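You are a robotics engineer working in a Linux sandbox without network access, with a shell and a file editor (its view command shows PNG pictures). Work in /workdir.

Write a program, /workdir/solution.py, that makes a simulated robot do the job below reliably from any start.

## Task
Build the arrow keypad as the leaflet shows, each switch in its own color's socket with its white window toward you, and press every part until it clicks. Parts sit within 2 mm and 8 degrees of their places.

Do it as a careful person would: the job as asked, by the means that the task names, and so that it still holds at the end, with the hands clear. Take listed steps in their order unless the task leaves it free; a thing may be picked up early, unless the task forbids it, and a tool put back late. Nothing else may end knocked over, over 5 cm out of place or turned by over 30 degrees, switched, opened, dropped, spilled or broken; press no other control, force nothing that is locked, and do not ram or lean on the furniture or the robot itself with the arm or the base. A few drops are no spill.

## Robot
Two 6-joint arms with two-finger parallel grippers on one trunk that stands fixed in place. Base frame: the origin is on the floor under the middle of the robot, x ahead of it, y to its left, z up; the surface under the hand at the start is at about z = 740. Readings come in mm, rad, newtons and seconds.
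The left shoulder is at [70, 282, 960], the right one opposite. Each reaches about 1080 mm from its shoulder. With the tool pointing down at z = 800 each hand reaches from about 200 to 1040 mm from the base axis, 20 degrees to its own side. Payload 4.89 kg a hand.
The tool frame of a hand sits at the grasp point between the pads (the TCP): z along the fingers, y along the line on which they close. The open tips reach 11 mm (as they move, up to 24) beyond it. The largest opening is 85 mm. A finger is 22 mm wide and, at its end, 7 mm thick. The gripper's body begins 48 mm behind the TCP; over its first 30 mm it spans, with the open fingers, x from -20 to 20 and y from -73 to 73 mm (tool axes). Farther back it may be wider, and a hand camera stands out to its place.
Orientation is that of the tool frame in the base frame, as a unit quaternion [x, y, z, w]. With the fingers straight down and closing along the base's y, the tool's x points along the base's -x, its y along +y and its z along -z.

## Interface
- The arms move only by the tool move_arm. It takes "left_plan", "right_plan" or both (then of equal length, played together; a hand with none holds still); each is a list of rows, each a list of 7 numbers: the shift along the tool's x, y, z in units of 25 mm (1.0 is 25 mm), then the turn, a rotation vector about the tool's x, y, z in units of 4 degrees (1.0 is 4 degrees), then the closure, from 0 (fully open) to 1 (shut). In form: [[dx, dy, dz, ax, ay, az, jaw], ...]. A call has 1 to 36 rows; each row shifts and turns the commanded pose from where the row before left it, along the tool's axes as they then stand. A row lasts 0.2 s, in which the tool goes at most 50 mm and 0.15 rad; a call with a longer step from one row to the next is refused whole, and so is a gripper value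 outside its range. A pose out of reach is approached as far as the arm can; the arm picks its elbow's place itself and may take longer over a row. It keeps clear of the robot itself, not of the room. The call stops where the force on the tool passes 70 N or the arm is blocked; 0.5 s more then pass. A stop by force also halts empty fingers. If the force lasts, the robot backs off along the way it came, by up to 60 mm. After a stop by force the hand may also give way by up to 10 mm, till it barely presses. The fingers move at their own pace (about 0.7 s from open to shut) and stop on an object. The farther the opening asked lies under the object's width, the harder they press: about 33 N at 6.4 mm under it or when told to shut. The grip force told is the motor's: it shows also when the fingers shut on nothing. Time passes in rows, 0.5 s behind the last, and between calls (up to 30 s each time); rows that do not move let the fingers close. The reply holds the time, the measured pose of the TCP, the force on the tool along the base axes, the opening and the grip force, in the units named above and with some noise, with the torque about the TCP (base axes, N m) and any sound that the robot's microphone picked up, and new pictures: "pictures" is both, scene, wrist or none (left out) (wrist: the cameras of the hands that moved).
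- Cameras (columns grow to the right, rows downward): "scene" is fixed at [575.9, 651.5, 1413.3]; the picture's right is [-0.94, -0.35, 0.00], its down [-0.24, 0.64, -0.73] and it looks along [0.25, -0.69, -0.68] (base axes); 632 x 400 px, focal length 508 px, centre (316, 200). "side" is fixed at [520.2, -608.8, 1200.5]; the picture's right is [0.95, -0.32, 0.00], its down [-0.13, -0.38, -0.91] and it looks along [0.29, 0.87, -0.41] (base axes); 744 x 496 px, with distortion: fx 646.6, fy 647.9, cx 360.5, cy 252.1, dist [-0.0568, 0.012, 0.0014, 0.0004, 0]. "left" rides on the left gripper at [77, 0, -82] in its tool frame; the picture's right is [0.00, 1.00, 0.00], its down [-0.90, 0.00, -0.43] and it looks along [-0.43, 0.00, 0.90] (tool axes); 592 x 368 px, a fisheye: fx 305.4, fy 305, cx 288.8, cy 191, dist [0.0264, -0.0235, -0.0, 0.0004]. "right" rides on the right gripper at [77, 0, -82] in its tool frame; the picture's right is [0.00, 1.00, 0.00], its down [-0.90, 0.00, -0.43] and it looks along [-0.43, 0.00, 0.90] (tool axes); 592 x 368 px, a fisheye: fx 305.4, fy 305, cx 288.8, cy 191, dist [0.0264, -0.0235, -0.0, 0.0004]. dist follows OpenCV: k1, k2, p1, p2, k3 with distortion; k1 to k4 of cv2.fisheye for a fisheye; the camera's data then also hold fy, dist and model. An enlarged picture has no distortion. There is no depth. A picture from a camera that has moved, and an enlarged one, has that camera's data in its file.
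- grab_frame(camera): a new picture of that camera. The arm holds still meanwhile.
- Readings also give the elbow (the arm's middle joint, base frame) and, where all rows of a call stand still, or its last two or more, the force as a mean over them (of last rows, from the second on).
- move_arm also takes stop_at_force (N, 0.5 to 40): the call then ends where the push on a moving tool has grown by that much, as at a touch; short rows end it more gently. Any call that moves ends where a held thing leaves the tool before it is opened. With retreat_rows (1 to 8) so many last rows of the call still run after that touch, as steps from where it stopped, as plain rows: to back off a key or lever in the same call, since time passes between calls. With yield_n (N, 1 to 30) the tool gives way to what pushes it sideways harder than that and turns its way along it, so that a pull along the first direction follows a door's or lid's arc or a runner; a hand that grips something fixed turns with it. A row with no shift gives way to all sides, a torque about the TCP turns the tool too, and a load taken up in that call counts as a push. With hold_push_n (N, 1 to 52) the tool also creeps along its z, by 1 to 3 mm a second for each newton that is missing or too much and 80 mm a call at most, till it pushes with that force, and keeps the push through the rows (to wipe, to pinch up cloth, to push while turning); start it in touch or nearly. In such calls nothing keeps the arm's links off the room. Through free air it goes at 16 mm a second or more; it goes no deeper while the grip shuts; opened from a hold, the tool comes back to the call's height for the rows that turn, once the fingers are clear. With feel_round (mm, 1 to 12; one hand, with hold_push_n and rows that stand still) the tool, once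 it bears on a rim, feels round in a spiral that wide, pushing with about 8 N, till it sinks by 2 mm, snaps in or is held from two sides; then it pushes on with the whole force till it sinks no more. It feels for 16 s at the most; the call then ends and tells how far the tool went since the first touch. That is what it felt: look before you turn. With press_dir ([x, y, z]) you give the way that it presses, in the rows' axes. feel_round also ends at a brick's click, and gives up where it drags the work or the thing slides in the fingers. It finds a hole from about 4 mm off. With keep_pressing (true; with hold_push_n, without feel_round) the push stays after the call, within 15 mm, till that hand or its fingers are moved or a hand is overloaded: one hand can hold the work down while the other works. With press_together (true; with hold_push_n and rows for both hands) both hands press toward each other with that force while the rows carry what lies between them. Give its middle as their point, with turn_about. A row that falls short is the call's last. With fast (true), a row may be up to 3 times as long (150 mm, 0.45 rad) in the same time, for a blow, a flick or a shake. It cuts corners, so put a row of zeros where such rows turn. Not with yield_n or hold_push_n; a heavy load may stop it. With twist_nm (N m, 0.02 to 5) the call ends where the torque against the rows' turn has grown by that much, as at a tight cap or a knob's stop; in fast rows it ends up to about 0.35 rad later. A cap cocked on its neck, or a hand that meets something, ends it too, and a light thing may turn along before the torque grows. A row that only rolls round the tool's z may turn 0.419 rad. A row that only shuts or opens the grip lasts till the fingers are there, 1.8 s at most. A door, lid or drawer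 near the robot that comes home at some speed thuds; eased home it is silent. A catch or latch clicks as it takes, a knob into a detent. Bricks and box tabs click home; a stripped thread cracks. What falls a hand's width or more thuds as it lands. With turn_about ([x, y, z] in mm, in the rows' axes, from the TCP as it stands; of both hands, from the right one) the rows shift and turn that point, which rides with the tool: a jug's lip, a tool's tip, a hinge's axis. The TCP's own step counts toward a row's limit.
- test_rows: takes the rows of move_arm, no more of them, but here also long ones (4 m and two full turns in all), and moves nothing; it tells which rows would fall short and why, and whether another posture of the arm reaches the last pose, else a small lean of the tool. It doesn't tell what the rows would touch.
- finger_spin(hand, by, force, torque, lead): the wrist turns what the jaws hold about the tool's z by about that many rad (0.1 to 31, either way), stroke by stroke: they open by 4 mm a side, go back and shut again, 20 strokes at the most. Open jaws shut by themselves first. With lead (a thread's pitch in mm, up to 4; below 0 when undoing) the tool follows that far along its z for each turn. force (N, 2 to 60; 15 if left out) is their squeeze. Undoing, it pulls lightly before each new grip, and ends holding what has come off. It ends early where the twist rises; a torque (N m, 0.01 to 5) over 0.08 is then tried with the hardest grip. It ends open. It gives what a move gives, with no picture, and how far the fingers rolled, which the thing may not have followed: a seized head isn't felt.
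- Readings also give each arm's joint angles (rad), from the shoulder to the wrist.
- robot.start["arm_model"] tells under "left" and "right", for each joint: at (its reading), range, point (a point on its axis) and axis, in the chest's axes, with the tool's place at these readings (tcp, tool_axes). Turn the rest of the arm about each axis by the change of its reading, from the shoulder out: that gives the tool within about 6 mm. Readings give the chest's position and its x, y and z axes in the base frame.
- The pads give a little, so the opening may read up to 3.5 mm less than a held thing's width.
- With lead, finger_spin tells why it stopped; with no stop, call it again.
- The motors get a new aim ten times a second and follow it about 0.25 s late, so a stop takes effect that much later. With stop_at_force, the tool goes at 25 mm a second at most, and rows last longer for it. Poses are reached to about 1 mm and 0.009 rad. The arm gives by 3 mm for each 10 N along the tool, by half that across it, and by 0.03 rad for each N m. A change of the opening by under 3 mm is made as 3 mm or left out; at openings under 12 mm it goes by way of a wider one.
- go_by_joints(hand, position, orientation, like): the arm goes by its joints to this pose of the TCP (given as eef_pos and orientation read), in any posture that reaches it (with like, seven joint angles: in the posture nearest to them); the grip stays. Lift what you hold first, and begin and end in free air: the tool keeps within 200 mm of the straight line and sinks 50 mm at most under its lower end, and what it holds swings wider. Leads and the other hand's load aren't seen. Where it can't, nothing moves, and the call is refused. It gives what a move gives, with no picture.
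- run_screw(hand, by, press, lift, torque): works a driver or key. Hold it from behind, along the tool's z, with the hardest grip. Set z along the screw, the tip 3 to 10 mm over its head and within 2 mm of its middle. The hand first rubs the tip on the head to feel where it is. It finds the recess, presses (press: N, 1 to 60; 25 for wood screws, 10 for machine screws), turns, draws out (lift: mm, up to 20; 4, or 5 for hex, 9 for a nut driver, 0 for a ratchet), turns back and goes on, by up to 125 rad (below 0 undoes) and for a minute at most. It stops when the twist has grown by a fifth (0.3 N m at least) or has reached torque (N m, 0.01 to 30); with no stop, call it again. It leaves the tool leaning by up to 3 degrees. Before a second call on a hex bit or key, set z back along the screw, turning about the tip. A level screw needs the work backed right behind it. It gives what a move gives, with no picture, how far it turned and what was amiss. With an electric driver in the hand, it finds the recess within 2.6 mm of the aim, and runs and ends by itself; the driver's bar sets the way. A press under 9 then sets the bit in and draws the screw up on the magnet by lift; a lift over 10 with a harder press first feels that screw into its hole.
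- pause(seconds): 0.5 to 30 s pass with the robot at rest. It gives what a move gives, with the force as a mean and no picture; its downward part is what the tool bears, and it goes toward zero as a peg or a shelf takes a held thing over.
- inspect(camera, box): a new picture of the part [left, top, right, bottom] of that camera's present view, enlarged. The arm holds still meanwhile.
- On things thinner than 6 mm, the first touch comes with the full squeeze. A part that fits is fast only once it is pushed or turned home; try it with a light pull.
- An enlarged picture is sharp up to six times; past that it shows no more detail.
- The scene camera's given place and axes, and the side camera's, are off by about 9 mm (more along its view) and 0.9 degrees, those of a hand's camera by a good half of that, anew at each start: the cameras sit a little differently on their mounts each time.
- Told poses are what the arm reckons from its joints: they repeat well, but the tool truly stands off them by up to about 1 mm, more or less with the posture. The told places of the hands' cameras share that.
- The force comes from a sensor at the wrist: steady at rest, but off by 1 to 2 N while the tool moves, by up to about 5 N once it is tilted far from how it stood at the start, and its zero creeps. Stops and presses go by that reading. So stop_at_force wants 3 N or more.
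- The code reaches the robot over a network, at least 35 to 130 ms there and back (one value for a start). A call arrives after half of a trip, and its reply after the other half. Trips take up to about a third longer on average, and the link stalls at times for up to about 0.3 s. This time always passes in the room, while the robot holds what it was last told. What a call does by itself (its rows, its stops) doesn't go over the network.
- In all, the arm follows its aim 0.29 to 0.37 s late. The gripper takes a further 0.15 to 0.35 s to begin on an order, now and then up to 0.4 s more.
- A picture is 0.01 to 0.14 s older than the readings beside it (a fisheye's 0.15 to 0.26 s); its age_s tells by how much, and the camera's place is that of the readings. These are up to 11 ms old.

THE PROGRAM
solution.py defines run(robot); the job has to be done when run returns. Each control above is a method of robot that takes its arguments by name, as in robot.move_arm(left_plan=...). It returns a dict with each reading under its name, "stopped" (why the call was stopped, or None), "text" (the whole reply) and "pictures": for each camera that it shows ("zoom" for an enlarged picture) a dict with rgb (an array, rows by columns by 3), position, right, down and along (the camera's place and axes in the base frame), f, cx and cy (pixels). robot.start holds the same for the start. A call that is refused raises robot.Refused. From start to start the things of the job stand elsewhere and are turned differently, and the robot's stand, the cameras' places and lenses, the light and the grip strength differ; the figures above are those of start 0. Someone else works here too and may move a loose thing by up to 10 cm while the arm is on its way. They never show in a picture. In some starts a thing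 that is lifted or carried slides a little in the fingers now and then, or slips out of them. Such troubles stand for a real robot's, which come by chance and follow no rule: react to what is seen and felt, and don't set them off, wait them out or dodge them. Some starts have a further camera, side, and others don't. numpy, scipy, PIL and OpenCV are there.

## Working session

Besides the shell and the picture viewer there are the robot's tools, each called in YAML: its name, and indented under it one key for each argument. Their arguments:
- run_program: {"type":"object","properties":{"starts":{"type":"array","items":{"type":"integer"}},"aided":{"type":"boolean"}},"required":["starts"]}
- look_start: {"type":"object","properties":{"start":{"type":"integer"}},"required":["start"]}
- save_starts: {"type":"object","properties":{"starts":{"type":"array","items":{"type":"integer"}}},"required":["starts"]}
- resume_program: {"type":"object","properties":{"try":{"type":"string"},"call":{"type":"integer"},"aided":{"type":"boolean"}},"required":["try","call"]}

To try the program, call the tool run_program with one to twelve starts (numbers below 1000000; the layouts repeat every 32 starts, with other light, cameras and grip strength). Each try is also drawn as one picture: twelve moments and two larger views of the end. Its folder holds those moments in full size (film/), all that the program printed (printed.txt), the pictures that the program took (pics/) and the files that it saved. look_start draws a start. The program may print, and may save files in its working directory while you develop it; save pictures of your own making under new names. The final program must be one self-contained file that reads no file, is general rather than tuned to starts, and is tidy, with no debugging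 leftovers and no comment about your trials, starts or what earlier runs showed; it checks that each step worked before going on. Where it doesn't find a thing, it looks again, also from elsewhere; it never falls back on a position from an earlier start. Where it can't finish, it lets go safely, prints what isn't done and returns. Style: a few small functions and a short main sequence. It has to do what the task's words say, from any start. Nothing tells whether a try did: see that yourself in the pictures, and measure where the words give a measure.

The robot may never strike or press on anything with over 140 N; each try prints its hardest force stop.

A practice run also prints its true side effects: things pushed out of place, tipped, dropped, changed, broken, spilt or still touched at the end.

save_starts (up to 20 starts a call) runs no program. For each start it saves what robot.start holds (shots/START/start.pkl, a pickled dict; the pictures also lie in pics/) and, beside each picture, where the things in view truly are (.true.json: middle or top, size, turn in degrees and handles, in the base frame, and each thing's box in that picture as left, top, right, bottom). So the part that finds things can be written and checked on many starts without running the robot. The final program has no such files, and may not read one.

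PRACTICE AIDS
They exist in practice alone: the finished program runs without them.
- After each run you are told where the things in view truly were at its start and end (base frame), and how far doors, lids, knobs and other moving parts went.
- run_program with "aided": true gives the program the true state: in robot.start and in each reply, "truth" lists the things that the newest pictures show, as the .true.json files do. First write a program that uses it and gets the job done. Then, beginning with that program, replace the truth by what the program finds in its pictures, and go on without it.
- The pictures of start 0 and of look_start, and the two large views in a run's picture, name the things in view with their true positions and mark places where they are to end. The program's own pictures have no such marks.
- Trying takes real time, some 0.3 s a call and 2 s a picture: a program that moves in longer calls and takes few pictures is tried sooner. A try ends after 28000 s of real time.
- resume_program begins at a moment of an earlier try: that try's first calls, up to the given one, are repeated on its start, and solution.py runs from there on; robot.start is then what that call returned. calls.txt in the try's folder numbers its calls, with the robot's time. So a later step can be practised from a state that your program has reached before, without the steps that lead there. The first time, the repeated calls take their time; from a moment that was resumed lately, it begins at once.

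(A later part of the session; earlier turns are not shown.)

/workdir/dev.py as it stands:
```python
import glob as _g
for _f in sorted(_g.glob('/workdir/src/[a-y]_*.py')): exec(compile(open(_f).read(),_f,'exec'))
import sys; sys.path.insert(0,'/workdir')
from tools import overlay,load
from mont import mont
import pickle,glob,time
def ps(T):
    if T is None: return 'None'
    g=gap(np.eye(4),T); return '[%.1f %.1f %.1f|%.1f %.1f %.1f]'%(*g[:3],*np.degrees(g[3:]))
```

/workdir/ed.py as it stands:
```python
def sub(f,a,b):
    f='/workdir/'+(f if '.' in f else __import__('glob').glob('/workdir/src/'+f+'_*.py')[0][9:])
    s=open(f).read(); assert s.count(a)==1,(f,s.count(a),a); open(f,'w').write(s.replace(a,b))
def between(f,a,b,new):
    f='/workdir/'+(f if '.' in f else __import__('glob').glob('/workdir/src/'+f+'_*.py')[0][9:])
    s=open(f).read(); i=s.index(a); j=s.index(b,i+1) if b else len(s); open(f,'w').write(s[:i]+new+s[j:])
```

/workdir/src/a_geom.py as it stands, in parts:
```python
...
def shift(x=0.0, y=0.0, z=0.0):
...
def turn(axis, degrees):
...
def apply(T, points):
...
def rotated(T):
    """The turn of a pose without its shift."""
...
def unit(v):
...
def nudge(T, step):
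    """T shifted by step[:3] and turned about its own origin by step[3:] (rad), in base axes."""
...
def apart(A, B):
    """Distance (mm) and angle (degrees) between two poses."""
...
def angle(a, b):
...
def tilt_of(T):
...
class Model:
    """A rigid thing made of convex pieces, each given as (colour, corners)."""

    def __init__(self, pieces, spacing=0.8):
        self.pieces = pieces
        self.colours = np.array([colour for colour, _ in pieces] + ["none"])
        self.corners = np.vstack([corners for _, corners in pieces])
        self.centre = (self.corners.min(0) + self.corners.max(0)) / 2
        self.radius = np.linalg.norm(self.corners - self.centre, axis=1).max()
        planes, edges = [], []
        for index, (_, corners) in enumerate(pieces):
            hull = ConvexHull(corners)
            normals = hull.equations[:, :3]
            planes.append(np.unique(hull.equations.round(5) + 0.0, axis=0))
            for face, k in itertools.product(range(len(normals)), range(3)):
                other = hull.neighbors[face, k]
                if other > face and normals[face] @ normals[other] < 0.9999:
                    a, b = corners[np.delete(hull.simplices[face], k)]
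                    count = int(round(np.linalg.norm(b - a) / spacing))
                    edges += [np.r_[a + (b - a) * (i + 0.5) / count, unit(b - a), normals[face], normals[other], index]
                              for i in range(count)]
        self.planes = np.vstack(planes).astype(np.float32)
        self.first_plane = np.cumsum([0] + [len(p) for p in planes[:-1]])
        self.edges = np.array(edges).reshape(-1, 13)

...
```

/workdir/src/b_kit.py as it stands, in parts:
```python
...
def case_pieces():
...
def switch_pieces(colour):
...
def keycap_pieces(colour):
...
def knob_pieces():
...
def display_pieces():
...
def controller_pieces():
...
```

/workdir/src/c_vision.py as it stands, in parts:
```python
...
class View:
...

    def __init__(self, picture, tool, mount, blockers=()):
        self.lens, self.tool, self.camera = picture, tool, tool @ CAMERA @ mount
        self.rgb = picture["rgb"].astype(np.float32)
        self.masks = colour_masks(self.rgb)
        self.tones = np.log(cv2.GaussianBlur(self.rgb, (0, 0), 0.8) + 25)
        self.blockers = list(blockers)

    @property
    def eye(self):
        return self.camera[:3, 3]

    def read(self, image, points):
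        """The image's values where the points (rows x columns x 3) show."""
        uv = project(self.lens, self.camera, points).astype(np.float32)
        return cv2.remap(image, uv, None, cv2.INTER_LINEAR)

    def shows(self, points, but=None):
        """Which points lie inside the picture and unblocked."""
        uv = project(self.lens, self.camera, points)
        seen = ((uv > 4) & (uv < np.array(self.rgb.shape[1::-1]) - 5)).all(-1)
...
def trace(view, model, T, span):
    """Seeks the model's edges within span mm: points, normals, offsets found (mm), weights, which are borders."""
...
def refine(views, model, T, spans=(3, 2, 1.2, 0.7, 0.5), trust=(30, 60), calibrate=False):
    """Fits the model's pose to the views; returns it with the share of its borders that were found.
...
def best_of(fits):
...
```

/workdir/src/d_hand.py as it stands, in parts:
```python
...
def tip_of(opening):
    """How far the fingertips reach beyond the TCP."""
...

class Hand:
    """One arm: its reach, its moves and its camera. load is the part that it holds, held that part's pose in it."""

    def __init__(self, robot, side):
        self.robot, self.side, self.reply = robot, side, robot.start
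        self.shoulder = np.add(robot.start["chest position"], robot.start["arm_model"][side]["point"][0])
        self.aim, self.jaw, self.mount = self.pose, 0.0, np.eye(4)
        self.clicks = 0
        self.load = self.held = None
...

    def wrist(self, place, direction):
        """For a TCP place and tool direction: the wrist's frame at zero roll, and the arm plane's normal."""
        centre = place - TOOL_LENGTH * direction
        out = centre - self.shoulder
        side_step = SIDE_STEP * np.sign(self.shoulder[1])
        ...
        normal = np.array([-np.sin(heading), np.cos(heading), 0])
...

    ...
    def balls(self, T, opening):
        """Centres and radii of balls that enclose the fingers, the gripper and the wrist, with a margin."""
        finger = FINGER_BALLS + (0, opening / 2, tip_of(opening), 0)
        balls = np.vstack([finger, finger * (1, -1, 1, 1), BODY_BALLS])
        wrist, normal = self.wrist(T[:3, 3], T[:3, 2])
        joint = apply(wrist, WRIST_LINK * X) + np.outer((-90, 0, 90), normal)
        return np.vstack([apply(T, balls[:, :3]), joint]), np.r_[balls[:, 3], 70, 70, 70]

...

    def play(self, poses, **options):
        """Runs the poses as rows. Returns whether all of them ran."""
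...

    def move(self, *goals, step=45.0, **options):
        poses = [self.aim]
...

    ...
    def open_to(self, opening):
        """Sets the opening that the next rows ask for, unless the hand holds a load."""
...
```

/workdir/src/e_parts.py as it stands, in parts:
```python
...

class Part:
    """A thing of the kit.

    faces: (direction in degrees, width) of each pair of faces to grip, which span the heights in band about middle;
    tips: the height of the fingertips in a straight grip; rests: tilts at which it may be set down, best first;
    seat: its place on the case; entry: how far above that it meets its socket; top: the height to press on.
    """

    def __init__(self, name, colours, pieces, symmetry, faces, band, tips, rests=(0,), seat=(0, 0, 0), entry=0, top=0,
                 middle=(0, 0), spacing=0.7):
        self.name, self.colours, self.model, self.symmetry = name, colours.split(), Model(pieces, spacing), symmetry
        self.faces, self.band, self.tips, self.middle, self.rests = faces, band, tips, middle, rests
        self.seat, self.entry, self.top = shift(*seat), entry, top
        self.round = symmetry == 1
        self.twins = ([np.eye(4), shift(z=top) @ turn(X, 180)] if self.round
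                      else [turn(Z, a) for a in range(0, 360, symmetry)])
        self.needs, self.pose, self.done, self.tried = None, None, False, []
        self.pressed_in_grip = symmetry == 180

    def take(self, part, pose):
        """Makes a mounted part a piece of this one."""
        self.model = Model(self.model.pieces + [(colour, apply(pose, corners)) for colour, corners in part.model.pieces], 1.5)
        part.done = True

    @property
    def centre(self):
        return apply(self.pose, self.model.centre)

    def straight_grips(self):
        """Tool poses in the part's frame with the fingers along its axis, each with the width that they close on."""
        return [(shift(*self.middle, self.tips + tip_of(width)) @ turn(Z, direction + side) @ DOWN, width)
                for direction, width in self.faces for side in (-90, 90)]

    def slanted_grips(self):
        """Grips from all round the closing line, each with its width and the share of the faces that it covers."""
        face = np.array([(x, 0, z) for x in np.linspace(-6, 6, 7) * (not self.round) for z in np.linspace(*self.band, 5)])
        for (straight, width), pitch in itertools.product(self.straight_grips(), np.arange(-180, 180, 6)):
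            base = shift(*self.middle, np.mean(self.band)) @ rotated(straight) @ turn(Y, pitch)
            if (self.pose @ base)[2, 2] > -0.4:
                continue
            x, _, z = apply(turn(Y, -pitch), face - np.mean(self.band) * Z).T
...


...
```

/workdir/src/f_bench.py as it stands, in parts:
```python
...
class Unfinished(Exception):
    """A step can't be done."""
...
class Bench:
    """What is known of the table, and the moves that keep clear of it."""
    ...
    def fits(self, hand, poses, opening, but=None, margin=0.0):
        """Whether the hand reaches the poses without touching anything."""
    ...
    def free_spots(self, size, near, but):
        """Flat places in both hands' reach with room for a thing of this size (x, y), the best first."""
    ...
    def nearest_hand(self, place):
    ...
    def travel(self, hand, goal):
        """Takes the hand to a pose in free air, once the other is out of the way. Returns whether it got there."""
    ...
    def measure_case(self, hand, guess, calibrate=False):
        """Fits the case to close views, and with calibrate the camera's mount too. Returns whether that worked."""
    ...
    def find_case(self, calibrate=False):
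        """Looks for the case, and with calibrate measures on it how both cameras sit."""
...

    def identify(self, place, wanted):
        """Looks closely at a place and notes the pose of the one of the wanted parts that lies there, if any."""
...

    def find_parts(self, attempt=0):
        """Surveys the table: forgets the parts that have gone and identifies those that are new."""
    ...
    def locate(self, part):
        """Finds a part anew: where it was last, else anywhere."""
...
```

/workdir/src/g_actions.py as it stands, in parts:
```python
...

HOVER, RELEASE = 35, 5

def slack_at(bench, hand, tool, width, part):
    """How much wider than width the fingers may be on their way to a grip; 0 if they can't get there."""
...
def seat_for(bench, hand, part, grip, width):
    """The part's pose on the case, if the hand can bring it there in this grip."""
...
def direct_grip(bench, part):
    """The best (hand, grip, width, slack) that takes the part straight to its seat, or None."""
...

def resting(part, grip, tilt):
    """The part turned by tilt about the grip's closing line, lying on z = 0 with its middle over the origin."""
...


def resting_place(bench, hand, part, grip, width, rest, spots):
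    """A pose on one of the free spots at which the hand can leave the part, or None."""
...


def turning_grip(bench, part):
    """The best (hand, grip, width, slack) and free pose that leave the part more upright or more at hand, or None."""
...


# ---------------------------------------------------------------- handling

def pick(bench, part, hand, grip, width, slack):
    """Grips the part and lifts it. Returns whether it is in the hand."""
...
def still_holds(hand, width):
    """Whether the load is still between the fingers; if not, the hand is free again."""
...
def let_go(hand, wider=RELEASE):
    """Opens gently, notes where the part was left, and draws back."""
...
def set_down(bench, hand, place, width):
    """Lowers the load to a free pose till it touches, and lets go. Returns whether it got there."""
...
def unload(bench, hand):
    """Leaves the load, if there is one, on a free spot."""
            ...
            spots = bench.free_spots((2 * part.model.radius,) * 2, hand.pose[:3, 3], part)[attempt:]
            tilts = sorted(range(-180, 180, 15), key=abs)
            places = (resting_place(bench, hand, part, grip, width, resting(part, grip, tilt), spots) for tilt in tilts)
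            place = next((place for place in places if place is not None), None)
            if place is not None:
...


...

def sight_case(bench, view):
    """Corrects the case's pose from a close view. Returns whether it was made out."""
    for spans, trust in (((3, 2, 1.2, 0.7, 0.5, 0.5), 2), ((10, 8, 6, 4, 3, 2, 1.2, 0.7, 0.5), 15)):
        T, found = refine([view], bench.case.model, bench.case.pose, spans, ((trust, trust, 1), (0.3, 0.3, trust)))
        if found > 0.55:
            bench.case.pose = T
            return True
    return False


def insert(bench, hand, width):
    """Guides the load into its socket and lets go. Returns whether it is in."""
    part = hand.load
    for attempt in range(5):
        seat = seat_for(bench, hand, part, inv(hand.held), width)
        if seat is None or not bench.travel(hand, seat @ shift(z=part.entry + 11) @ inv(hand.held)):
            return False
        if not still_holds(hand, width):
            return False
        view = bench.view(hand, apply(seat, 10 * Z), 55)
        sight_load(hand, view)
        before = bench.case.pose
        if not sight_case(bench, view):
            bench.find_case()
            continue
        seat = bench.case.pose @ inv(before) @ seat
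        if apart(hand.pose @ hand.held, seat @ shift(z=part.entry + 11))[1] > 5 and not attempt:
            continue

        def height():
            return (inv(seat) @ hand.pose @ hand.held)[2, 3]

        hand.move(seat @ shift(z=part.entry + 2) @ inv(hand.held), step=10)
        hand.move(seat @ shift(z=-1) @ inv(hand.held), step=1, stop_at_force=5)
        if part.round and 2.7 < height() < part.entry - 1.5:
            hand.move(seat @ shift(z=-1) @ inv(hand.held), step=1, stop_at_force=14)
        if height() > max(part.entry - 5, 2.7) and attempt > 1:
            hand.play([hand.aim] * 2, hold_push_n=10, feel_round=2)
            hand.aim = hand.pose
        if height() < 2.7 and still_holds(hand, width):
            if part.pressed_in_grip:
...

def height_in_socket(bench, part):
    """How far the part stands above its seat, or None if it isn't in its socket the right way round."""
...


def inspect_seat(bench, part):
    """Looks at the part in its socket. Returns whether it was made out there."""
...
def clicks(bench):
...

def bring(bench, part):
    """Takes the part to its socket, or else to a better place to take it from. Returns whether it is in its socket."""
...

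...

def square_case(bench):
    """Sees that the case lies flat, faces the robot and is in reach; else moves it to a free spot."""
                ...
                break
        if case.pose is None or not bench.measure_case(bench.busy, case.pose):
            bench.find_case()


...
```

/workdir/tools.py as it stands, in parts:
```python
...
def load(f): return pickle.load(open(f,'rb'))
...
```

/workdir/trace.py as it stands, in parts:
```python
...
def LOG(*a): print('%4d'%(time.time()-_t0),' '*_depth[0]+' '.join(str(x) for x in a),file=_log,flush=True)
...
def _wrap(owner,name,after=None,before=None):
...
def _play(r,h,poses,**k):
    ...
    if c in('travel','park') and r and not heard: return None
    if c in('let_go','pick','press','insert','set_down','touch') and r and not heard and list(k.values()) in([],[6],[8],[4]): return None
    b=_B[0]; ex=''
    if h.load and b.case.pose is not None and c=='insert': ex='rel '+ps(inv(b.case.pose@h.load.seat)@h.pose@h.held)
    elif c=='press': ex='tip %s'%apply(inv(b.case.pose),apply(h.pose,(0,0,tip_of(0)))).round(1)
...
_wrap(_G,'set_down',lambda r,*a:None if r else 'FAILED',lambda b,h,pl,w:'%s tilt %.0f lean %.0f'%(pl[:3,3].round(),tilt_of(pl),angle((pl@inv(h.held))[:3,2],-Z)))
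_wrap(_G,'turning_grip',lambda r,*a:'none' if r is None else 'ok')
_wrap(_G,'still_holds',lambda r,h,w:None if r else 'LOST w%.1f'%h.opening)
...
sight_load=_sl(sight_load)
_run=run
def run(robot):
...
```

```bash
cd /workdir && rm -rf runs/015*/pics && python3 - <<'E'
from ed import *
between('d','    def play(self','    def move(','''    def play(self, poses, pressing=False, **options):
        """Runs the poses as rows. Returns whether all of them ran. pressing: the hand may be held back by a contact."""
        for first in range(0, len(poses), 36):
            chunk = [self.aim] + poses[first:first + 36]
            steps = [gap(np.eye(4), inv(a) @ b) for a, b in zip(chunk, chunk[1:])]
            rows = [[*(s[:3] / 25).tolist(), *(np.degrees(s[3:]) / 4).tolist(), self.jaw] for s in steps]
            self.reply = self.robot.move_arm(**{self.side + "_plan": rows}, **options)
            self.clicks += len(re.findall(r"heard:.*(?:snap|click)", self.reply["text"]))
            miss = apart(self.pose, chunk[-1])[0]
            if self.reply["stopped"] or miss > 20:
                self.aim = self.pose
                return False
            self.aim = nudge(chunk[-1], (not pressing) * np.clip(miss / 1.2, 0.3, 1) * gap(chunk[-1], self.pose))
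        return True

''')
sub('d','''    def wrist(self, place''','''    @property
    def force(self):
        return np.array(self.reply[self.side + "_wrist_force"])

    def wrist(self, place''')
between('e','class Part:',None,'''class Part:
    """A thing of the kit.

    faces: (direction in degrees, width, length) of each pair of faces to grip, which span the heights in band;
    tips: the height of the fingertips in a straight grip; rests: tilts at which it may be set down, best first;
    seat: its place on the case; entry: how far above that it meets its socket; aim: the height at which the hand
    aims to push it in, the arm giving way like a spring; top: the height to press on.
    """

    def __init__(self, name, colours, model, symmetry, faces, band, tips, rests=(), seat=(0, 0, 0), entry=0, aim=0, top=0,
                 middle=(0, 0)):
        self.name, self.colours, self.model, self.symmetry = name, colours.split(), model, symmetry
        self.faces, self.band, self.tips, self.middle, self.rests = faces, band, tips, middle, rests
        self.seat, self.entry, self.aim, self.top = shift(*seat), entry, aim, top
        self.round = symmetry == 1
        self.twins = ([np.eye(4), shift(z=top) @ turn(X, 180)] if self.round
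                      else [turn(Z, a) for a in range(0, 360, symmetry)])
        self.needs, self.pose, self.done, self.tried = None, None, False, []

    @property
    def centre(self):
        return apply(self.pose, self.model.centre)

    def take(self, part):
        """Makes a mounted part a piece of this one."""
        T = inv(self.pose) @ part.pose
        self.model = Model(self.model.pieces + [(colour, apply(T, corners)) for colour, corners in part.model.pieces], 1.5)
        part.done = True

    def straight_grips(self):
        """Tool poses in the part's frame with the fingers along its axis, each with the width that they close on."""
        return [(shift(*self.middle, self.tips + tip_of(width)) @ turn(Z, direction + side) @ DOWN, width)
                for direction, width, _ in self.faces for side in (-90, 90)]

    def slanted_grips(self):
        """Grips from all round the closing line, each with its width and with how well it covers the faces (0 to 1)."""
        for (direction, width, length), side, pitch in itertools.product(self.faces, (-90, 90), range(-180, 180, 6)):
            base = shift(*self.middle, np.mean(self.band)) @ turn(Z, direction + side) @ DOWN @ turn(Y, pitch)
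            if (self.pose @ base)[2, 2] > -0.4:
                continue
            face = [(x, 0, z) for x in np.linspace(-length / 2, length / 2, 13) for z in np.linspace(*self.band, 5)]
            x, _, z = apply(turn(Y, -pitch), face - np.mean(self.band) * Z).T
            for across, deep in itertools.product((0, -3, 3, -6, 6, -9, 9, -13, 13), (-5, -3, -1, 1, 2.5, 4, 6)):
                inside = np.hypot(np.maximum(abs(x - across) - 6.5, 0), np.maximum(z - deep + 4.5, 0)) < 4
                cover = min(inside.mean() * max(length / 15, 1), 1)
                if cover > 0.25:
                    yield base @ shift(across, 0, deep - tip_of(width)), width, cover - 0.005 * abs(across)


def make_case():
    return Part("case", "white", Model(case_pieces(), 1.5), 360, [(0, 42.4, 15)], (2, 8.5), 1.8, middle=DISPLAY_AT)


def make_parts():
    """The parts in the leaflet's order."""
    modules = [Part("display", "blue black orange", Model(display_pieces()), 180, [(90, 26, 44), (0, 44, 26)], (0, 1.5), -1.8,
                    (0, 15, 30, 60, 79), (*DISPLAY_AT, 10.8), 5.9, -4.5, 3.95),
               Part("controller", "purple black", Model(controller_pieces()), 180, [(0, 21, 51), (90, 51.6, 21)], (0, 1.5),
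                    -1.5, (0, 15, 30, 79), (*CONTROLLER_AT, 10.8), 5.9, -4.5, 2.6)]
    switches = [Part(f"{colour} switch", colour, Model(switch_pieces(colour)), 90, [(0, 15.6, 15), (90, 15.6, 15)], (0, 2.5),
                     -1.2, (0, 75), (*place, 0), 8.3, 0.3, 10.3) for colour, place in SOCKETS.items()]
    keycaps = [Part(f"{colour} keycap", colour, Model(keycap_pieces(colour)), 90, [(0, 18, 16), (90, 18, 16)], (0, 4), 1.3,
                    (0, 12, 24, 105), (*place, 7), 3.3, -1, 12.1) for colour, place in SOCKETS.items()]
    knobs = [Part(f"{name} knob", "black", Model(knob_pieces()), 1, [(a, 20, 0) for a in range(0, 180, 30)], (2, 14), 4,
                  (0, 10, 90), (*place, 3), 10, 0.5, 15.8) for name, place in zip(("back", "front"), SHAFTS)]
    for keycap, switch in zip(keycaps, switches):
        keycap.needs = switch
    return modules + switches + keycaps + knobs
''')
sub('a','def __init__(self, pieces, spacing=0.8)','def __init__(self, pieces, spacing=0.7)')
between('g','def turning_grip(','# ---------------------------------------------------------------- handling','''def moving_grip(bench, part):
    """The best (hand, grip, width, slack) and free pose that leave the part more upright or more at hand, or None."""
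    spots, options = bench.free_spots((2 * part.model.radius,) * 2, part.centre, part), []
    floor = apply(part.pose, part.model.corners)[:, 2].min()
    tilts = [tilt for tilt in part.rests if tilt < max(tilt_of(part.pose) - 30, 1)]
    for grip, width, cover in [(*straight, 1.2) for straight in part.straight_grips()] + list(part.slanted_grips()):
        balls, radii = gripper_balls(width + RELEASE)
        balls = apply(grip, balls)
        if (apply(part.pose, balls)[:, 2] - radii).min() < floor - 0.5 or (part.pose @ grip)[2, 2] > -0.4:
            continue
        rests = [(rank, turn(grip[:3, 1], sign * tilt)) for rank, tilt in enumerate(tilts) for sign in (1, -1)]
        for rank, attitude in rests + [(len(tilts) + 1, rotated(part.pose))]:
            rest = resting(part, attitude)
            if (apply(rest, balls)[:, 2] - radii).min() > -0.5:
                lean = max(angle((T @ grip)[:3, 2], -Z) for T in (part.pose, rest))
                options.append((25 * rank + 0.5 * lean - 60 * cover + 0.3 * width, len(options), grip, width, rest))
                break
    hands = sorted(bench.hands, key=lambda hand: hand is not bench.nearest_hand(part.centre))
    for (_, _, grip, width, rest), hand in itertools.product(sorted(options), hands):
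        slack = (hand, str(grip)) not in part.tried and slack_at(bench, hand, part.pose @ grip, width, part)
        place = resting_place(bench, hand, part, grip, width, rest, spots) if slack else None
        if place is not None:
            return (hand, grip, width, slack), place
    return None


''')
between('g','def resting(','def resting_place','''def resting(part, attitude):
    """The part's pose when it lies in this attitude on z = 0, with its middle over the origin."""
    return shift(*-apply(attitude, part.model.centre)[:2], -apply(attitude, part.model.corners)[:, 2].min()) @ attitude


''')
sub('g','''            tilts = sorted(range(-180, 180, 15), key=abs)
            places = (resting_place(bench, hand, part, grip, width, resting(part, grip, tilt), spots) for tilt in tilts)
''','''            rests = [resting(part, turn(grip[:3, 1], tilt)) for tilt in sorted(range(-180, 180, 15), key=abs)]
            places = (resting_place(bench, hand, part, grip, width, rest, spots) for rest in rests)
''')
sub('d','''        """Centres and radii of balls that enclose the fingers, the gripper and the wrist, with a margin."""
        finger = FINGER_BALLS + (0, opening / 2, tip_of(opening), 0)
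        balls = np.vstack([finger, finger * (1, -1, 1, 1), BODY_BALLS])
''','''        """Centres and radii of balls that enclose the gripper and the wrist at a tool pose."""
        centres, radii = gripper_balls(opening)
''')
sub('d','''        return np.vstack([apply(T, balls[:, :3]), joint]), np.r_[balls[:, 3], 70, 70, 70]''','''        return np.vstack([apply(T, centres), joint]), np.r_[radii, 70, 70, 70]''')
sub('d','''class Hand:''','''def gripper_balls(opening):
    """Centres (tool frame) and radii of balls that enclose the fingers and the gripper, with a margin."""
    finger = FINGER_BALLS + (0, opening / 2, tip_of(opening), 0)
    balls = np.vstack([finger, finger * (1, -1, 1, 1), BODY_BALLS])
    return balls[:, :3], balls[:, 3]


class Hand:''')
between('g','def sight_case(','def height_in_socket','''def sight_case(bench, view):
    """Corrects the case's pose from a close view. Returns whether it was made out."""
    model, pose = bench.case.model, bench.case.pose
    T, found = refine([view], model, pose, (3, 2, 1.2, 0.7, 0.5, 0.5), ((2, 2, 1), (0.3, 0.3, 2)))
    if found < 0.55:
        T, found = best_of(refine([view], model, shift(x, y) @ pose, (8, 6, 4, 3, 2, 1.2, 0.7, 0.5), ((9, 9, 1), (0.3, 0.3, 9)))
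                           for x in (-9, 0, 9) for y in (-9, 0, 9))
    if found > 0.55:
        bench.case.pose = T
    return found > 0.55


def push_in(hand, seat, feel):
    """Pushes the load into its socket, stepping aside where it catches. Returns whether it went in."""
    part, aside = hand.load, np.zeros(3)

    def tool_at(height):
        return shift(*aside) @ seat @ shift(z=height) @ inv(hand.held)

    def height():
        return (inv(seat) @ hand.pose @ hand.held)[2, 3]

    for _ in range(3):
        hand.move(tool_at(part.entry + 1.5), step=6)
        free = hand.force
        hand.move(tool_at(part.aim), step=1.5, pressing=True, stop_at_force=32)
        sideways = (hand.force - free) * (1, 1, 0)
        if height() < INSIDE or np.linalg.norm(sideways) < 2:
            break
        aside += 0.5 * unit(sideways)
    hand.move(hand.pose, step=3)
    if height() > INSIDE and feel:
        hand.play([hand.aim] * 2, hold_push_n=20, feel_round=2)
        hand.aim = hand.pose
    return height() < INSIDE


def insert(bench, hand, width):
    """Guides the load into its socket and lets go. Returns whether it is in."""
    part = hand.load
    for attempt in range(4):
        seat = seat_for(bench, hand, part, inv(hand.held), width)
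        arrived = seat is not None and bench.travel(hand, seat @ shift(z=part.entry + 11) @ inv(hand.held))
        if not (still_holds(hand, width) and arrived):
            return False
        view, held, on_case = bench.view(hand, apply(seat, 10 * Z), 55), hand.held, inv(bench.case.pose) @ seat
        sight_load(hand, view)
        if not sight_case(bench, view):
            bench.refind_case(hand)
        elif max(apart(held, hand.held)) < 3 or attempt:
            if push_in(hand, bench.case.pose @ on_case, attempt > 1) and still_holds(hand, width):
                let_go(hand)
                return True
            hand.move(hand.aim @ shift(z=-14), step=7)
    return False


def press(bench, part, force):
    """Presses the part, which stands in its socket, with the closed fingertips."""
    tops = [(hand, part.pose @ shift(z=part.top + tip_of(0)) @ turn(Z, spin) @ DOWN)
            for hand in bench.hands for spin in range(0, 360, 90)]
    tops = [(hand, top) for hand, top in tops if bench.fits(hand, [top @ shift(z=1), top @ shift(z=-HOVER)], 0, part)]
    if tops:
        hand, top = min(tops, key=lambda option: (option[0] is not bench.busy, apart(option[0].aim, option[1])[1]))
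        hand.open_to(0)
        if bench.travel(hand, top @ shift(z=-15)) and hand.move(top @ shift(z=-3), step=10, stop_at_force=8):
            hand.move(top @ shift(z=4 + force / 2), step=1.5, pressing=True, stop_at_force=force)
        hand.move(top @ shift(z=-HOVER), step=15)


''')
sub('g','HOVER, RELEASE = 35, 5','HOVER, RELEASE, INSIDE = 35, 5, 2.6')
between('g','def bring(','def square_case','''def rearrange(bench, part):
    """Puts the part, or else a neighbour that is in the way, on a free spot, as upright as it can."""
    bench.find_parts()
    if part.pose is None:
        return
    near = [(np.linalg.norm(other.centre - part.centre) - other.model.radius, other)
            for other in bench.parts if other.pose is not None and not other.done]
    for distance, thing in sorted(near, key=lambda pair: (pair[1] is not part, pair[0])):
        plan = distance < part.model.radius + 40 and moving_grip(bench, thing)
        if plan:
            (hand, _, width, _), place = plan
            if pick(bench, thing, *plan[0]):
                set_down(bench, hand, place, width)
            return unload(bench, hand)
    raise Unfinished("the fingers can't get at it")


def bring(bench, part):
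    """Takes the part to its socket, or else to a better place to take it from. Returns whether it is in its socket."""
    plan = direct_grip(bench, part)
    if not plan:
        rearrange(bench, part)
        return False
    done = pick(bench, part, *plan) and insert(bench, plan[0], plan[2])
    unload(bench, plan[0])
    return done


def mount(bench, part):
    """Gets one part home, from wherever it lies."""
    if part.needs and not part.needs.done:
        raise Unfinished(f"the {part.needs.name} is missing")
    heard, presses = clicks(bench), 0
    for attempt in range(12):
        if attempt or part.tried or part.pose is None:
            bench.locate(part)
        if height_in_socket(bench, part) is None:
            heard, presses = clicks(bench), 0
            if not bring(bench, part):
                continue
        if clicks(bench) == heard or presses:
            press(bench, part, 36 if presses else 26)
        presses += 1
        height = height_in_socket(bench, part) if inspect_seat(bench, part) else None
        if height is not None and height < 1.2 and (clicks(bench) > heard or presses > 1):
            return bench.case.take(part)
    raise Unfinished("it didn't go home")


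''')
sub('g','''        if case.pose is None or not bench.measure_case(bench.busy, case.pose):
            bench.find_case()
''','''        bench.refind_case(bench.busy)
''')
sub('f','''    def identify(self''','''    def refind_case(self, hand):
        if self.case.pose is None or not self.measure_case(hand, self.case.pose):
            self.find_case()

    def identify(self''')
sub('trace.py',"_wrap(_G,'turning_grip',lambda r,*a:'none' if r is None else 'ok')","_wrap(_G,'moving_grip',lambda r,b,p:p.name+(' none' if r is None else ' ok'))")
sub('trace.py',"c=='insert': ex","c=='push_in': ex")
sub('trace.py',"'set_down','touch')","'set_down','touch','push_in')")
between('trace.py','_run=run',None,'''import hashlib,glob
def _key(robot): return hashlib.md5(np.round(np.r_[robot.start['left_eef_pos'],robot.start['right_eef_pos']],-1).tobytes()+np.round(robot.start['pictures']['scene']['position'],0).tobytes()).hexdigest()[:10]
_fc,_fp=Bench.find_case,Bench.find_parts
def _find_case(b,calibrate=False):
    if calibrate:
        b.key=_key(b.hands[0].robot); b.first=True; found=sorted(glob.glob('/workdir/runs/*/state_%s.pkl'%b.key))
        if CACHE and found:
            S=pickle.load(open(found[-1],'rb')); b.mat,b.leaflet,b.case.pose=S['mat'],S['leaflet'],S['case']; b.first='cached'
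            for h,m in zip(b.hands,S['mounts']): h.mount=m
            for p,T in zip(b.parts,S['parts']): p.pose=T
            return
    _fc(b,calibrate)
def _find_parts(b,*a):
    first,b.first=b.first,False
    if first!='cached': _fp(b,*a)
    if first is True:
        pickle.dump(dict(mat=b.mat,leaflet=b.leaflet,case=b.case.pose,mounts=[h.mount for h in b.hands],parts=[p.pose for p in b.parts]),open('state_%s.pkl'%b.key,'wb'))
Bench.find_case,Bench.find_parts=_find_case,_find_parts
_mount=mount
def mount(b,p):
    if ONLY is None or any(w in p.name for w in ONLY): _mount(b,p)
_run=run
def run(robot):
    try: _run(robot)
    except Watchdog: LOG('WATCHDOG'); print('watchdog')
    except Exception: LOG(traceback.format_exc()); print(traceback.format_exc()[-300:])
    LOG('END sim time',max(h.reply['time'] for h in _B[0].hands),'not done',[p.name for p in _B[0].parts if not p.done])
''')
E
cat > solution.py <<'E'
LIMIT, CACHE, ONLY = 1100, False, None
exec(open('/workdir/dev.py').read())
exec(open('/workdir/trace.py').read())
E
cat > lg.sh <<'E'
#!/bin/bash
# condensed log: drops routine lines
grep -v "survey ->\|spot_case\|touch\|find_parts (\|refine -> measure_case" $1/log.txt | awk '!/refine ->/ || $6<0.6' | awk '!/recognise ->/ || !/tilt [0-2] / || !/ (0\.[89]|1\.0)[0-9] at/' | sed 's/the force on the t[a-z]*/force/; s/play -> //; s/refine -> //; s/height_in_socket/H/' | cut -c1-${2:-135}
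E
chmod +x lg.sh; python3 -c "exec(open('dev.py').read()); make_parts()"
```

```text
(no output)
```

run_program:
  starts: [28,1,3,12]

```text
start 28: the program ran to its end; ended at 1343 s after 582 calls; force stops 0; side effects: none; picture: runs/016_start28/film.png
truly, at the start (base frame, mm): keypad case middle [605.0, -20.0, 766.0], turned -90.0 degrees; purple controller module middle [628.0, -197.0, 757.0], turned -111.0 degrees; display module middle [505.0, -70.0, 756.0], turned 82.0 degrees; blue key switch middle [736.0, -151.0, 748.0], turned -40.0 degrees; red key switch middle [565.0, 282.0, 749.0], turned 114.0 degrees; yellow key switch middle [577.0, 167.0, 759.0], turned 15.0 degrees; green key switch middle [393.0, 166.0, 749.0], turned -129.0 degrees; blue keycap middle [691.0, 58.0, 756.0], turned -127.0 degrees; red keycap middle [582.0, 115.0, 756.0], turned 100.0 degrees; yellow keycap middle [717.0, 189.0, 756.0], turned -89.0 degrees; green keycap middle [576.0, -148.0, 756.0], turned -148.0 degrees; knurled knob middle [699.0, -155.0, 758.0], turned -84.0 degrees; knurled knob middle [533.0, -155.0, 758.0], turned 18.0 degrees; blue serial card middle [533.0, -292.0, 781.0], turned 180.0 degrees; red processor card middle [565.0, -292.0, 781.0], turned 180.0 degrees; blue usb plug middle [642.0, 372.0, 745.0], turned -90.0 degrees
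truly, at the end (base frame, mm): keypad case middle [613.0, -22.0, 766.0], turned -90.0 degrees; purple controller module middle [614.0, 38.0, 782.0], turned -90.0 degrees; display module middle [644.0, -20.0, 779.0], turned -90.0 degrees; blue key switch middle [583.0, -33.0, 771.0], turned -90.0 degrees; red key switch middle [605.0, -34.0, 771.0], turned -90.0 degrees; yellow key switch middle [583.0, -11.0, 771.0], turned -90.0 degrees; green key switch middle [583.0, -55.0, 771.0], turned -90.0 degrees; blue keycap middle [583.0, -33.0, 783.0], turned -90.0 degrees; red keycap middle [605.0, -34.0, 783.0], turned -90.0 degrees; yellow keycap middle [583.0, -11.0, 783.0], turned -89.0 degrees; green keycap middle [583.0, -55.0, 783.0], turned -90.0 degrees; knurled knob middle [641.0, -86.0, 781.0], turned -54.0 degrees; knurled knob middle [601.0, -86.0, 781.0], turned 47.0 degrees; green audio lead middle [540.0, 470.0, 743.0]; card cage middle [590.0, -470.0, 798.0], turned -90.0 degrees; blue kit board middle [605.0, -470.0, 751.0], turned -90.0 degrees
The keypad is built.

start 1: the program ran to its end; ended at 1176 s after 504 calls; force stops 0; side effects: none; picture: runs/016_start1/film.png
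truly, at the start (base frame, mm): keypad case middle [805.0, -20.0, 766.0], turned -90.0 degrees; purple controller module middle [616.0, 20.0, 747.0], turned -84.0 degrees; display module middle [852.0, -154.0, 756.0], turned -85.0 degrees; blue key switch middle [865.0, 235.0, 749.0], turned -17.0 degrees; red key switch middle [920.0, 10.0, 759.0], turned 85.0 degrees; yellow key switch middle [729.0, 49.0, 759.0], turned -175.0 degrees; green key switch middle [725.0, 152.0, 759.0], turned 77.0 degrees; blue keycap middle [917.0, -167.0, 756.0], turned -152.0 degrees; red keycap middle [936.0, 86.0, 746.0], turned 5.0 degrees; yellow keycap middle [766.0, 275.0, 746.0], turned 163.0 degrees; green keycap middle [595.0, 142.0, 746.0], turned 104.0 degrees; knurled knob middle [645.0, 61.0, 748.0], turned 174.0 degrees; knurled knob middle [705.0, -20.0, 758.0], turned -123.0 degrees; blue serial card middle [733.0, -292.0, 781.0], turned 180.0 degrees; red processor card middle [765.0, -292.0, 781.0], turned 180.0 degrees; white video card middle [797.0, -292.0, 781.0], turned 180.0 degrees
truly, at the end (base frame, mm): keypad case middle [804.0, -16.0, 766.0], turned -89.0 degrees; purple controller module middle [804.0, 44.0, 780.0], turned -89.0 degrees; display module middle [835.0, -14.0, 779.0], turned -89.0 degrees; blue key switch middle [775.0, -29.0, 771.0], turned -90.0 degrees; red key switch middle [797.0, -28.0, 771.0], turned -89.0 degrees; yellow key switch middle [774.0, -7.0, 771.0], turned -89.0 degrees; green key switch middle [775.0, -51.0, 771.0], turned -89.0 degrees; blue keycap middle [775.0, -29.0, 783.0], turned -90.0 degrees; red keycap middle [797.0, -28.0, 783.0], turned -89.0 degrees; yellow keycap middle [774.0, -7.0, 783.0],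 turned -89.0 degrees; green keycap middle [775.0, -51.0, 783.0], turned -90.0 degrees; knurled knob middle [833.0, -80.0, 781.0], turned 144.0 degrees; knurled knob middle [793.0, -81.0, 781.0], turned -153.0 degrees
The keypad is built.

start 3: the program ran to its end; ended at 1008 s after 444 calls; force stops 0; side effects: none; picture: runs/016_start3/film.png
truly, at the start (base frame, mm): keypad case middle [480.0, -214.0, 764.0], turned -24.0 degrees; purple controller module middle [703.0, -198.0, 757.0], turned -102.0 degrees; display module middle [692.0, -305.0, 756.0], turned 84.0 degrees; blue key switch middle [694.0, 42.0, 749.0], turned -89.0 degrees; red key switch middle [640.0, -199.0, 759.0], turned -47.0 degrees; yellow key switch middle [433.0, -341.0, 749.0], turned -163.0 degrees; green key switch middle [495.0, -36.0, 759.0], turned -101.0 degrees; blue keycap middle [426.0, 55.0, 746.0], turned 120.0 degrees; red keycap middle [660.0, -129.0, 756.0], turned -168.0 degrees; yellow keycap middle [629.0, -29.0, 756.0], turned -54.0 degrees; green keycap middle [701.0, -144.0, 756.0], turned 144.0 degrees; knurled knob middle [585.0, -417.0, 758.0], turned -36.0 degrees; knurled knob middle [503.0, -91.0, 758.0], turned 9.0 degrees; blue usb lead middle [540.0, 140.0, 743.0]; blue usb plug middle [642.0, 172.0, 745.0], turned -90.0 degrees; blue usb plug middle [642.0, 108.0, 745.0], turned -90.0 degrees
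truly, at the end (base frame, mm): keypad case middle [388.0, -185.0, 756.0], turned -91.0 degrees; purple controller module middle [390.0, -125.0, 769.0], turned -91.0 degrees; display module middle [420.0, -183.0, 769.0], turned -91.0 degrees; blue key switch middle [358.0, -196.0, 761.0], turned -91.0 degrees; red key switch middle [380.0, -197.0, 761.0], turned -92.0 degrees; yellow key switch middle [359.0, -174.0, 761.0], turned -91.0 degrees; green key switch middle [358.0, -218.0, 761.0], turned -91.0 degrees; blue keycap middle [358.0, -196.0, 773.0], turned -91.0 degrees; red keycap middle [380.0, -197.0, 773.0], turned -92.0 degrees; yellow keycap middle [359.0, -174.0, 773.0], turned -91.0 degrees; green keycap middle [358.0, -218.0, 773.0], turned -91.0 degrees; knurled knob middle [415.0, -249.0, 771.0], turned 53.0 degrees; knurled knob middle [375.0, -249.0, 771.0], turned -19.0 degrees; blue serial card middle [533.0, -492.0, 781.0], turned 180.0 degrees; red processor card middle [565.0, -492.0, 781.0], turned 180.0 degrees; white video card middle [597.0, -492.0, 781.0], turned 180.0 degrees
The keypad is built.

start 12: the program ran to its end; ended at 1267 s after 529 calls; force stops 0; side effects: none; picture: runs/016_start12/film.png
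truly, at the start (base frame, mm): keypad case middle [785.0, 23.0, 766.0], turned -78.0 degrees; purple controller module middle [673.0, 23.0, 753.0], turned -69.0 degrees; display module middle [896.0, -92.0, 756.0], turned 112.0 degrees; blue key switch middle [842.0, 215.0, 759.0], turned -96.0 degrees; red key switch middle [800.0, 238.0, 759.0], turned -122.0 degrees; yellow key switch middle [792.0, 200.0, 759.0], turned 130.0 degrees; green key switch middle [887.0, 198.0, 759.0], turned -129.0 degrees; blue keycap middle [946.0, 160.0, 748.0], turned 99.0 degrees; red keycap middle [931.0, -37.0, 752.0], turned 108.0 degrees; yellow keycap middle [795.0, 282.0, 746.0], turned 179.0 degrees; green keycap middle [670.0, 241.0, 748.0], turned -12.0 degrees; knurled knob middle [662.0, -57.0, 748.0], turned -140.0 degrees; knurled knob middle [628.0, -127.0, 748.0], turned -158.0 degrees; blue usb lead middle [740.0, 390.0, 743.0]; green audio lead middle [740.0, 520.0, 743.0]; blue usb plug middle [842.0, 422.0, 745.0], turned -90.0 degrees
truly, at the end (base frame, mm): keypad case middle [522.0, 22.0, 756.0], turned -90.0 degrees; purple controller module middle [523.0, 82.0, 769.0], turned -90.0 degrees; display module middle [553.0, 24.0, 769.0], turned -90.0 degrees; blue key switch middle [492.0, 10.0, 761.0], turned -90.0 degrees; red key switch middle [514.0, 10.0, 761.0], turned -90.0 degrees; yellow key switch middle [492.0, 32.0, 761.0], turned -90.0 degrees; green key switch middle [492.0, -12.0, 761.0], turned -91.0 degrees; blue keycap middle [492.0, 10.0, 773.0], turned -90.0 degrees; red keycap middle [514.0, 10.0, 773.0], turned -90.0 degrees; yellow keycap middle [492.0, 32.0, 773.0], turned -90.0 degrees; green keycap middle [492.0, -12.0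, 773.0], turned -91.0 degrees; knurled knob middle [510.0, -42.0, 771.0], turned -110.0 degrees; knurled knob middle [550.0, -42.0, 771.0], turned -132.0 degrees
The keypad is built.
```

```bash
cd /workdir && ./lg.sh runs/016_start28
```

```text
  53 measure_case -> True left [605.3 -20.2 769.8|-0.0 -0.0 -90.1] mount [3.5 0.4 7.5|-0.2 -0.3 0.0]
  85 measure_case -> True right [605.0 -20.3 769.6|-0.0 0.0 -90.0] mount [2.0 3.0 -3.9|-0.1 -0.2 0.3]
 169  recognise -> controller 0.78 at [ 628. -197.  756.] tilt 0 yaw -111 of 1 k013
 197  recognise -> blue switch 0.80 at [ 736. -151.  747.] tilt 75 yaw -40 of 1 k016
 209 find_parts -> mat [606.4 -19.3 750.0|-0.0 -0.0 -0.0] leaflet [161.6 -2.6 -10.0|0.0 0.0 -2.0] missing []
 209 mount ==== display
 209  pick display right w26 slack 18 lean 0 roll -57
 217  pick -> w26.0
 231  push_in r [True, 32] w26.0 F[-4 -3 15] rel [-0.2 0.4 2.7|-0.1 0.2 -0.0]  
 240  push_in r [True, 32] w26.0 F[-2  0 13] rel [0.6 0.6 2.6|0.4 -0.0 -0.0]  
 248  sight_case found 0.37 d[1.0 -1.2 -0.0|-0.1 -0.0 -0.2] k023
 248  sight_case found 0.48 d[-1.2 7.9 -0.2|-0.2 -0.0 -0.3] k024
 248  sight_case found 0.48 d[-1.2 -1.1 -0.2|-0.2 -0.0 -0.3] k025
 248  sight_case found 0.23 d[-1.1 -2.9 -0.1|-0.0 -0.0 -0.3] k026
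 256  push_in r [True, 32] w26.0 F[-5 -3 20] rel [0.2 0.4 4.6|0.3 -0.1 0.1]  
 262  push_in r [True, 32] w26.0 F[-4 -1 15] rel [0.3 0.1 2.5|0.1 -0.0 -0.0]  
 276  press r [True, 26] w0.0 F[0 0 2] tip [-2.  31.6 14.4] STOP: 15 : force heard: snap
 280  H -> -0.47
 280 mount ==== controller
 280  pick controller right w52 slack 18 lean 0 roll -60
 284   pick found 0.55 d[0.1 -0.0 0.1|0.2 0.1 -0.1] k035
 291  pick -> w52.4
 303  push_in r [True, 32] w52.0 F[-4 -2 14] rel [0.3 0.0 2.1|0.2 0.0 -0.1]  
 325  press r [True, 26] w0.0 F[-1  0  3] tip [-60.1  -0.1  15. ] STOP: 13 : force 
 332  H -> 2.79
 332  locate controller
 341   recognise -> controller 0.39 at [633.  51. 766.] tilt 67 yaw 58 of 1 k040
 372    recognise -> controller 0.86 at [614.  39. 782.] tilt 6 yaw -90 of 1 k042
 372   find_parts -> mat [606.5 -21.6 750.0|0.0 -0.0 -0.0] leaflet [161.5 -2.3 -10.0|-0.0 0.0 -2.0] missing []
 372  H -> 3.21
 380  press l [True, 36] w0.0 F[0 1 4] tip [-59.9   0.8  15.3] STOP: 15 : force 
 383  H -> 2.79
 383  locate controller
 389   recognise -> controller 0.87 at [614.  39. 782.] tilt 6 yaw -90 of 1 k045
 389  H -> 3.15
 396  press l [True, 36] w0.0 F[-1  0  4] tip [-59.4   0.5  14.9] STOP: 16 : force 
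 400  inspect_seat found 0.47 d[-0.0 -0.1 1.0|0.2 -0.4 0.3] k047
 400  H -> 1.01
 400 mount ==== blue switch
 415  find_parts -> mat [606.5 -19.9 750.0|0.0 -0.0 -0.1] leaflet [161.5 -1.8 -10.0|-0.0 0.0 -1.9] missing []
 416  moving_grip -> blue switch ok
 416  pick blue switch right w16 slack 18 lean 3 roll -40
 425  pick -> w15.6
 425  set_down [501. -90. 758.] tilt 75 lean 3
 432   set_down r [3] w15.6 F[0 0 0] at [500. -90. 785.] miss 0.7  
 436  locate blue switch
 444   recognise -> blue switch 0.87 at [502. -90. 758.] tilt 75 yaw -70 of 1 k051
 466  find_parts -> mat [606.5 -20.1 750.0|0.0 -0.0 -0.1] leaflet [161.5 -1.8 -10.0|-0.0 0.0 -1.9] missing []
 467  moving_grip -> blue switch ok
 467  pick blue switch left w16 slack 18 lean 33 roll 137
 485  pick -> w15.6
 485  set_down [502. -90. 758.] tilt 0 lean 42
 492   travel l [] w0.0 F[ 0  0 -1] at [498. -79. 830.] miss 29.9 STOP: 5 : the held thing left 
 492   lift_over -> FAILED left [494.5 -76.9 800.3|131.0 -75.6 50.3]
 492  set_down -> FAILED
 492  still_holds -> LOST w0.0
 492  locate blue switch
 515    recognise -> blue switch 0.94 at [ 523. -140.  758.] tilt 95 yaw 102 of 1 k055
 515   find_parts -> mat [606.6 -20.3 750.0|0.0 -0.0 -0.1] leaflet [161.4 -1.5 -10.0|-0.0 0.0 -1.9] missing []
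 532  find_parts -> mat [606.5 -20.2 750.0|0.0 -0.0 -0.1] leaflet [161.5 -1.6 -10.0|-0.0 0.0 -1.9] missing []
 532  moving_grip -> blue switch ok
 532  pick blue switch right w16 slack 18 lean 1 roll -85
 544  pick -> w15.6
 544  set_down [501. -90. 758.] tilt 95 lean 1
 551   set_down r [3] w15.6 F[0 0 1] at [508. -88. 776.] miss 1.2 STOP: 9 : force 
 554  locate blue switch
 561   recognise -> blue switch 0.94 at [500. -90. 758.] tilt 76 yaw 13 of 1 k059
 576  find_parts -> mat [606.6 -21.1 750.0|0.0 -0.0 -0.0] leaflet [161.4 -2.8 -10.0|-0.0 0.0 -2.0] missing []
 577  moving_grip -> blue switch ok
 577  pick blue switch left w16 slack 18 lean 34 roll 143
 591  pick -> w15.6
 591  set_down [502. -90. 758.] tilt 0 lean 42
 606   set_down l [3] w15.6 F[1 0 1] at [495. -78. 776.] miss 1.2 STOP: 10 : force 
 609  locate blue switch
 620  pick blue switch right w16 slack 18 lean 0 roll -7
 628  pick -> w15.6
 634  push_in r [True, 32] w15.6 F[-1  0  5] rel [0.4 -0.3 2.5|-0.2 0.0 0.0]  
 646  press r [True, 26] w0.0 F[0 0 3] tip [ 12.1 -29.9  10.3] STOP: 14 : force heard: snap
 649  inspect_seat found 0.59 d[-0.0 -0.0 -0.1|0.1 0.3 0.1] k068
 649  H -> -0.13
 649 mount ==== red switch
 663  find_parts -> mat [606.6 -20.6 750.0|0.0 -0.0 -0.0] leaflet [161.4 -1.3 -10.0|-0.0 0.0 -2.0] missing []
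 664  moving_grip -> red switch ok
 664  pick red switch left w16 slack 12 lean 0 roll -115
 672  pick -> w15.6
 672  set_down [502.  18. 758.] tilt 0 lean 0
 680   set_down l [3] w15.6 F[1 0 3] at [499.  19. 780.] miss 0.7  
 683  locate red switch
 689  pick red switch left w16 slack 18 lean 0 roll -89
 698  pick -> w15.6
 701  held change [0.2 -0.1 0.0|-1.9 1.2 0.2] True
 706  push_in l [True, 32] w15.6 F[-1  3  4] rel [0.1 -0.0 1.2|0.1 -0.1 0.0]  
 717  press l [True, 26] w0.0 F[0 0 3] tip [13.1 -7.3 10.1] STOP: 14 : force heard: snap
 720  H -> -0.10
 720 mount ==== yellow switch
 720  pick yellow switch left w16 slack 18 lean 0 roll -27
 726  pick -> w15.6
 734  push_in l [True, 32] w15.6 F[1 1 3] rel [-0.1 -0.1 1.3|-0.1 0.3 0.0]  
 744  press l [True, 26] w0.0 F[-1  2  3] tip [ -9.4 -30.5   9.7] STOP: 14 : force heard: snap
 747  H -> 0.09
 747 mount ==== green switch
 747  pick green switch left w16 slack 18 lean 0 roll 110
 754  pick -> w15.6
 763  push_in l [True, 32] w15.6 F[1 1 3] rel [-0.4 -0.1 1.4|-0.0 0.1 0.0]  
 774  press l [True, 26] w0.0 F[0 1 2] tip [ 34.  -29.2  10.1] STOP: 14 : force heard: snap
 778  H -> -0.02
 778 mount ==== blue keycap
 778  pick blue keycap left w18 slack 12 lean 0 roll 18
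 785  pick -> w17.9
 789  held change [0.1 -0.1 -0.1|-1.5 0.9 0.4] True
 794  push_in l [True, 32] w17.9 F[-1  1  5] rel [-0.3 -0.5 1.1|0.2 0.0 0.2]  
 805  press l [True, 26] w0.0 F[0 1 4] tip [ 12.1 -29.8  18.8] STOP: 14 : force heard: snap
 808  H -> -0.16
 808 mount ==== red keycap
 823  find_parts -> mat [606.6 -19.4 750.0|-0.0 -0.0 -0.0] leaflet [161.4 -2.5 -10.0|0.0 0.0 -2.0] missing []
 823  moving_grip -> red keycap ok
 823  pick red keycap left w18 slack 18 lean 0 roll -27
 835  pick -> w17.9
 835  set_down [634. 126. 750.] tilt 0 lean 0
 841   set_down l [3] w17.9 F[1 0 1] at [640. 126. 774.] miss 1.2 STOP: 8 : force 
 844  locate red keycap
 849  pick red keycap left w18 slack 18 lean 0 roll -15
 857  pick -> w17.9
 870  push_in l [True, 32] w17.9 F[0 1 6] rel [-0.2 0.6 1.6|0.0 -0.3 -0.4]  
 881  press l [True, 26] w0.0 F[0 1 4] tip [12.  -6.8 18.7] STOP: 13 : force heard: snap
 884  H -> -0.12
 885 mount ==== yellow keycap
 903  find_parts -> mat [606.7 -21.2 750.0|0.0 -0.0 -0.0] leaflet [161.3 -2.7 -10.0|-0.0 0.0 -2.0] missing []
 903  moving_grip -> yellow keycap ok
 903  pick yellow keycap left w18 slack 18 lean 0 roll -100
 916  pick -> w17.9
 916  set_down [640. 132. 750.] tilt 0 lean 0
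 921   held change [-0.1 0.2 -0.6|1.5 0.8 -0.2] True
 925   set_down l [3] w17.9 F[1 1 2] at [634. 131. 775.] miss 1.5 STOP: 8 : force 
 929  locate yellow keycap
 934  pick yellow keycap left w18 slack 18 lean 0 roll -14
 945  pick -> w17.9
 957  push_in l [True, 32] w17.9 F[0 1 5] rel [0.3 -0.2 0.7|-0.2 -0.0 0.4]  
 968  press l [True, 26] w0.0 F[0 1 3] tip [ -9.3 -29.2  18.7] STOP: 14 : force heard: snap
 972  H -> -0.28
 973 mount ==== green keycap
 973  pick green keycap left w18 slack 18 lean 0 roll 110
 984  pick -> w17.9
 993  push_in l [True, 32] w17.9 F[0 2 6] rel [0.2 0.2 1.0|0.0 -0.2 0.1]  
1003  press l [True, 26] w0.0 F[1 1 4] tip [ 34.8 -29.2  18.7] STOP: 14 : force heard: snap
1006  H -> -0.24
1007 mount ==== back knob
1008  pick back knob left w20 slack 18 lean 0 roll -3
1016  pick -> w20.0
1023  push_in l [True, 32] w20.0 F[1 0 1] rel [-0.1 0.6 0.4|0.3 -0.0 119.8]  
1033  press l [True, 26] w0.0 F[1 0 2] tip [64.3 28.8 19.1] STOP: 14 : force heard: snap
1036  H -> -0.20
1036 mount ==== front knob
1037  pick front knob left w20 slack 18 lean 0 roll -10
1044  pick -> w19.6
1053  push_in l [True, 32] w19.6 F[1 0 1] rel [-0.1 0.1 0.7|-0.3 0.1 119.9]  
1062  press l [True, 26] w0.0 F[1 0 2] tip [ 64.2 -11.4  18.7] STOP: 13 : force heard: snap
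1065  H -> -0.29
1069 END sim time 1343.1 not done []
```

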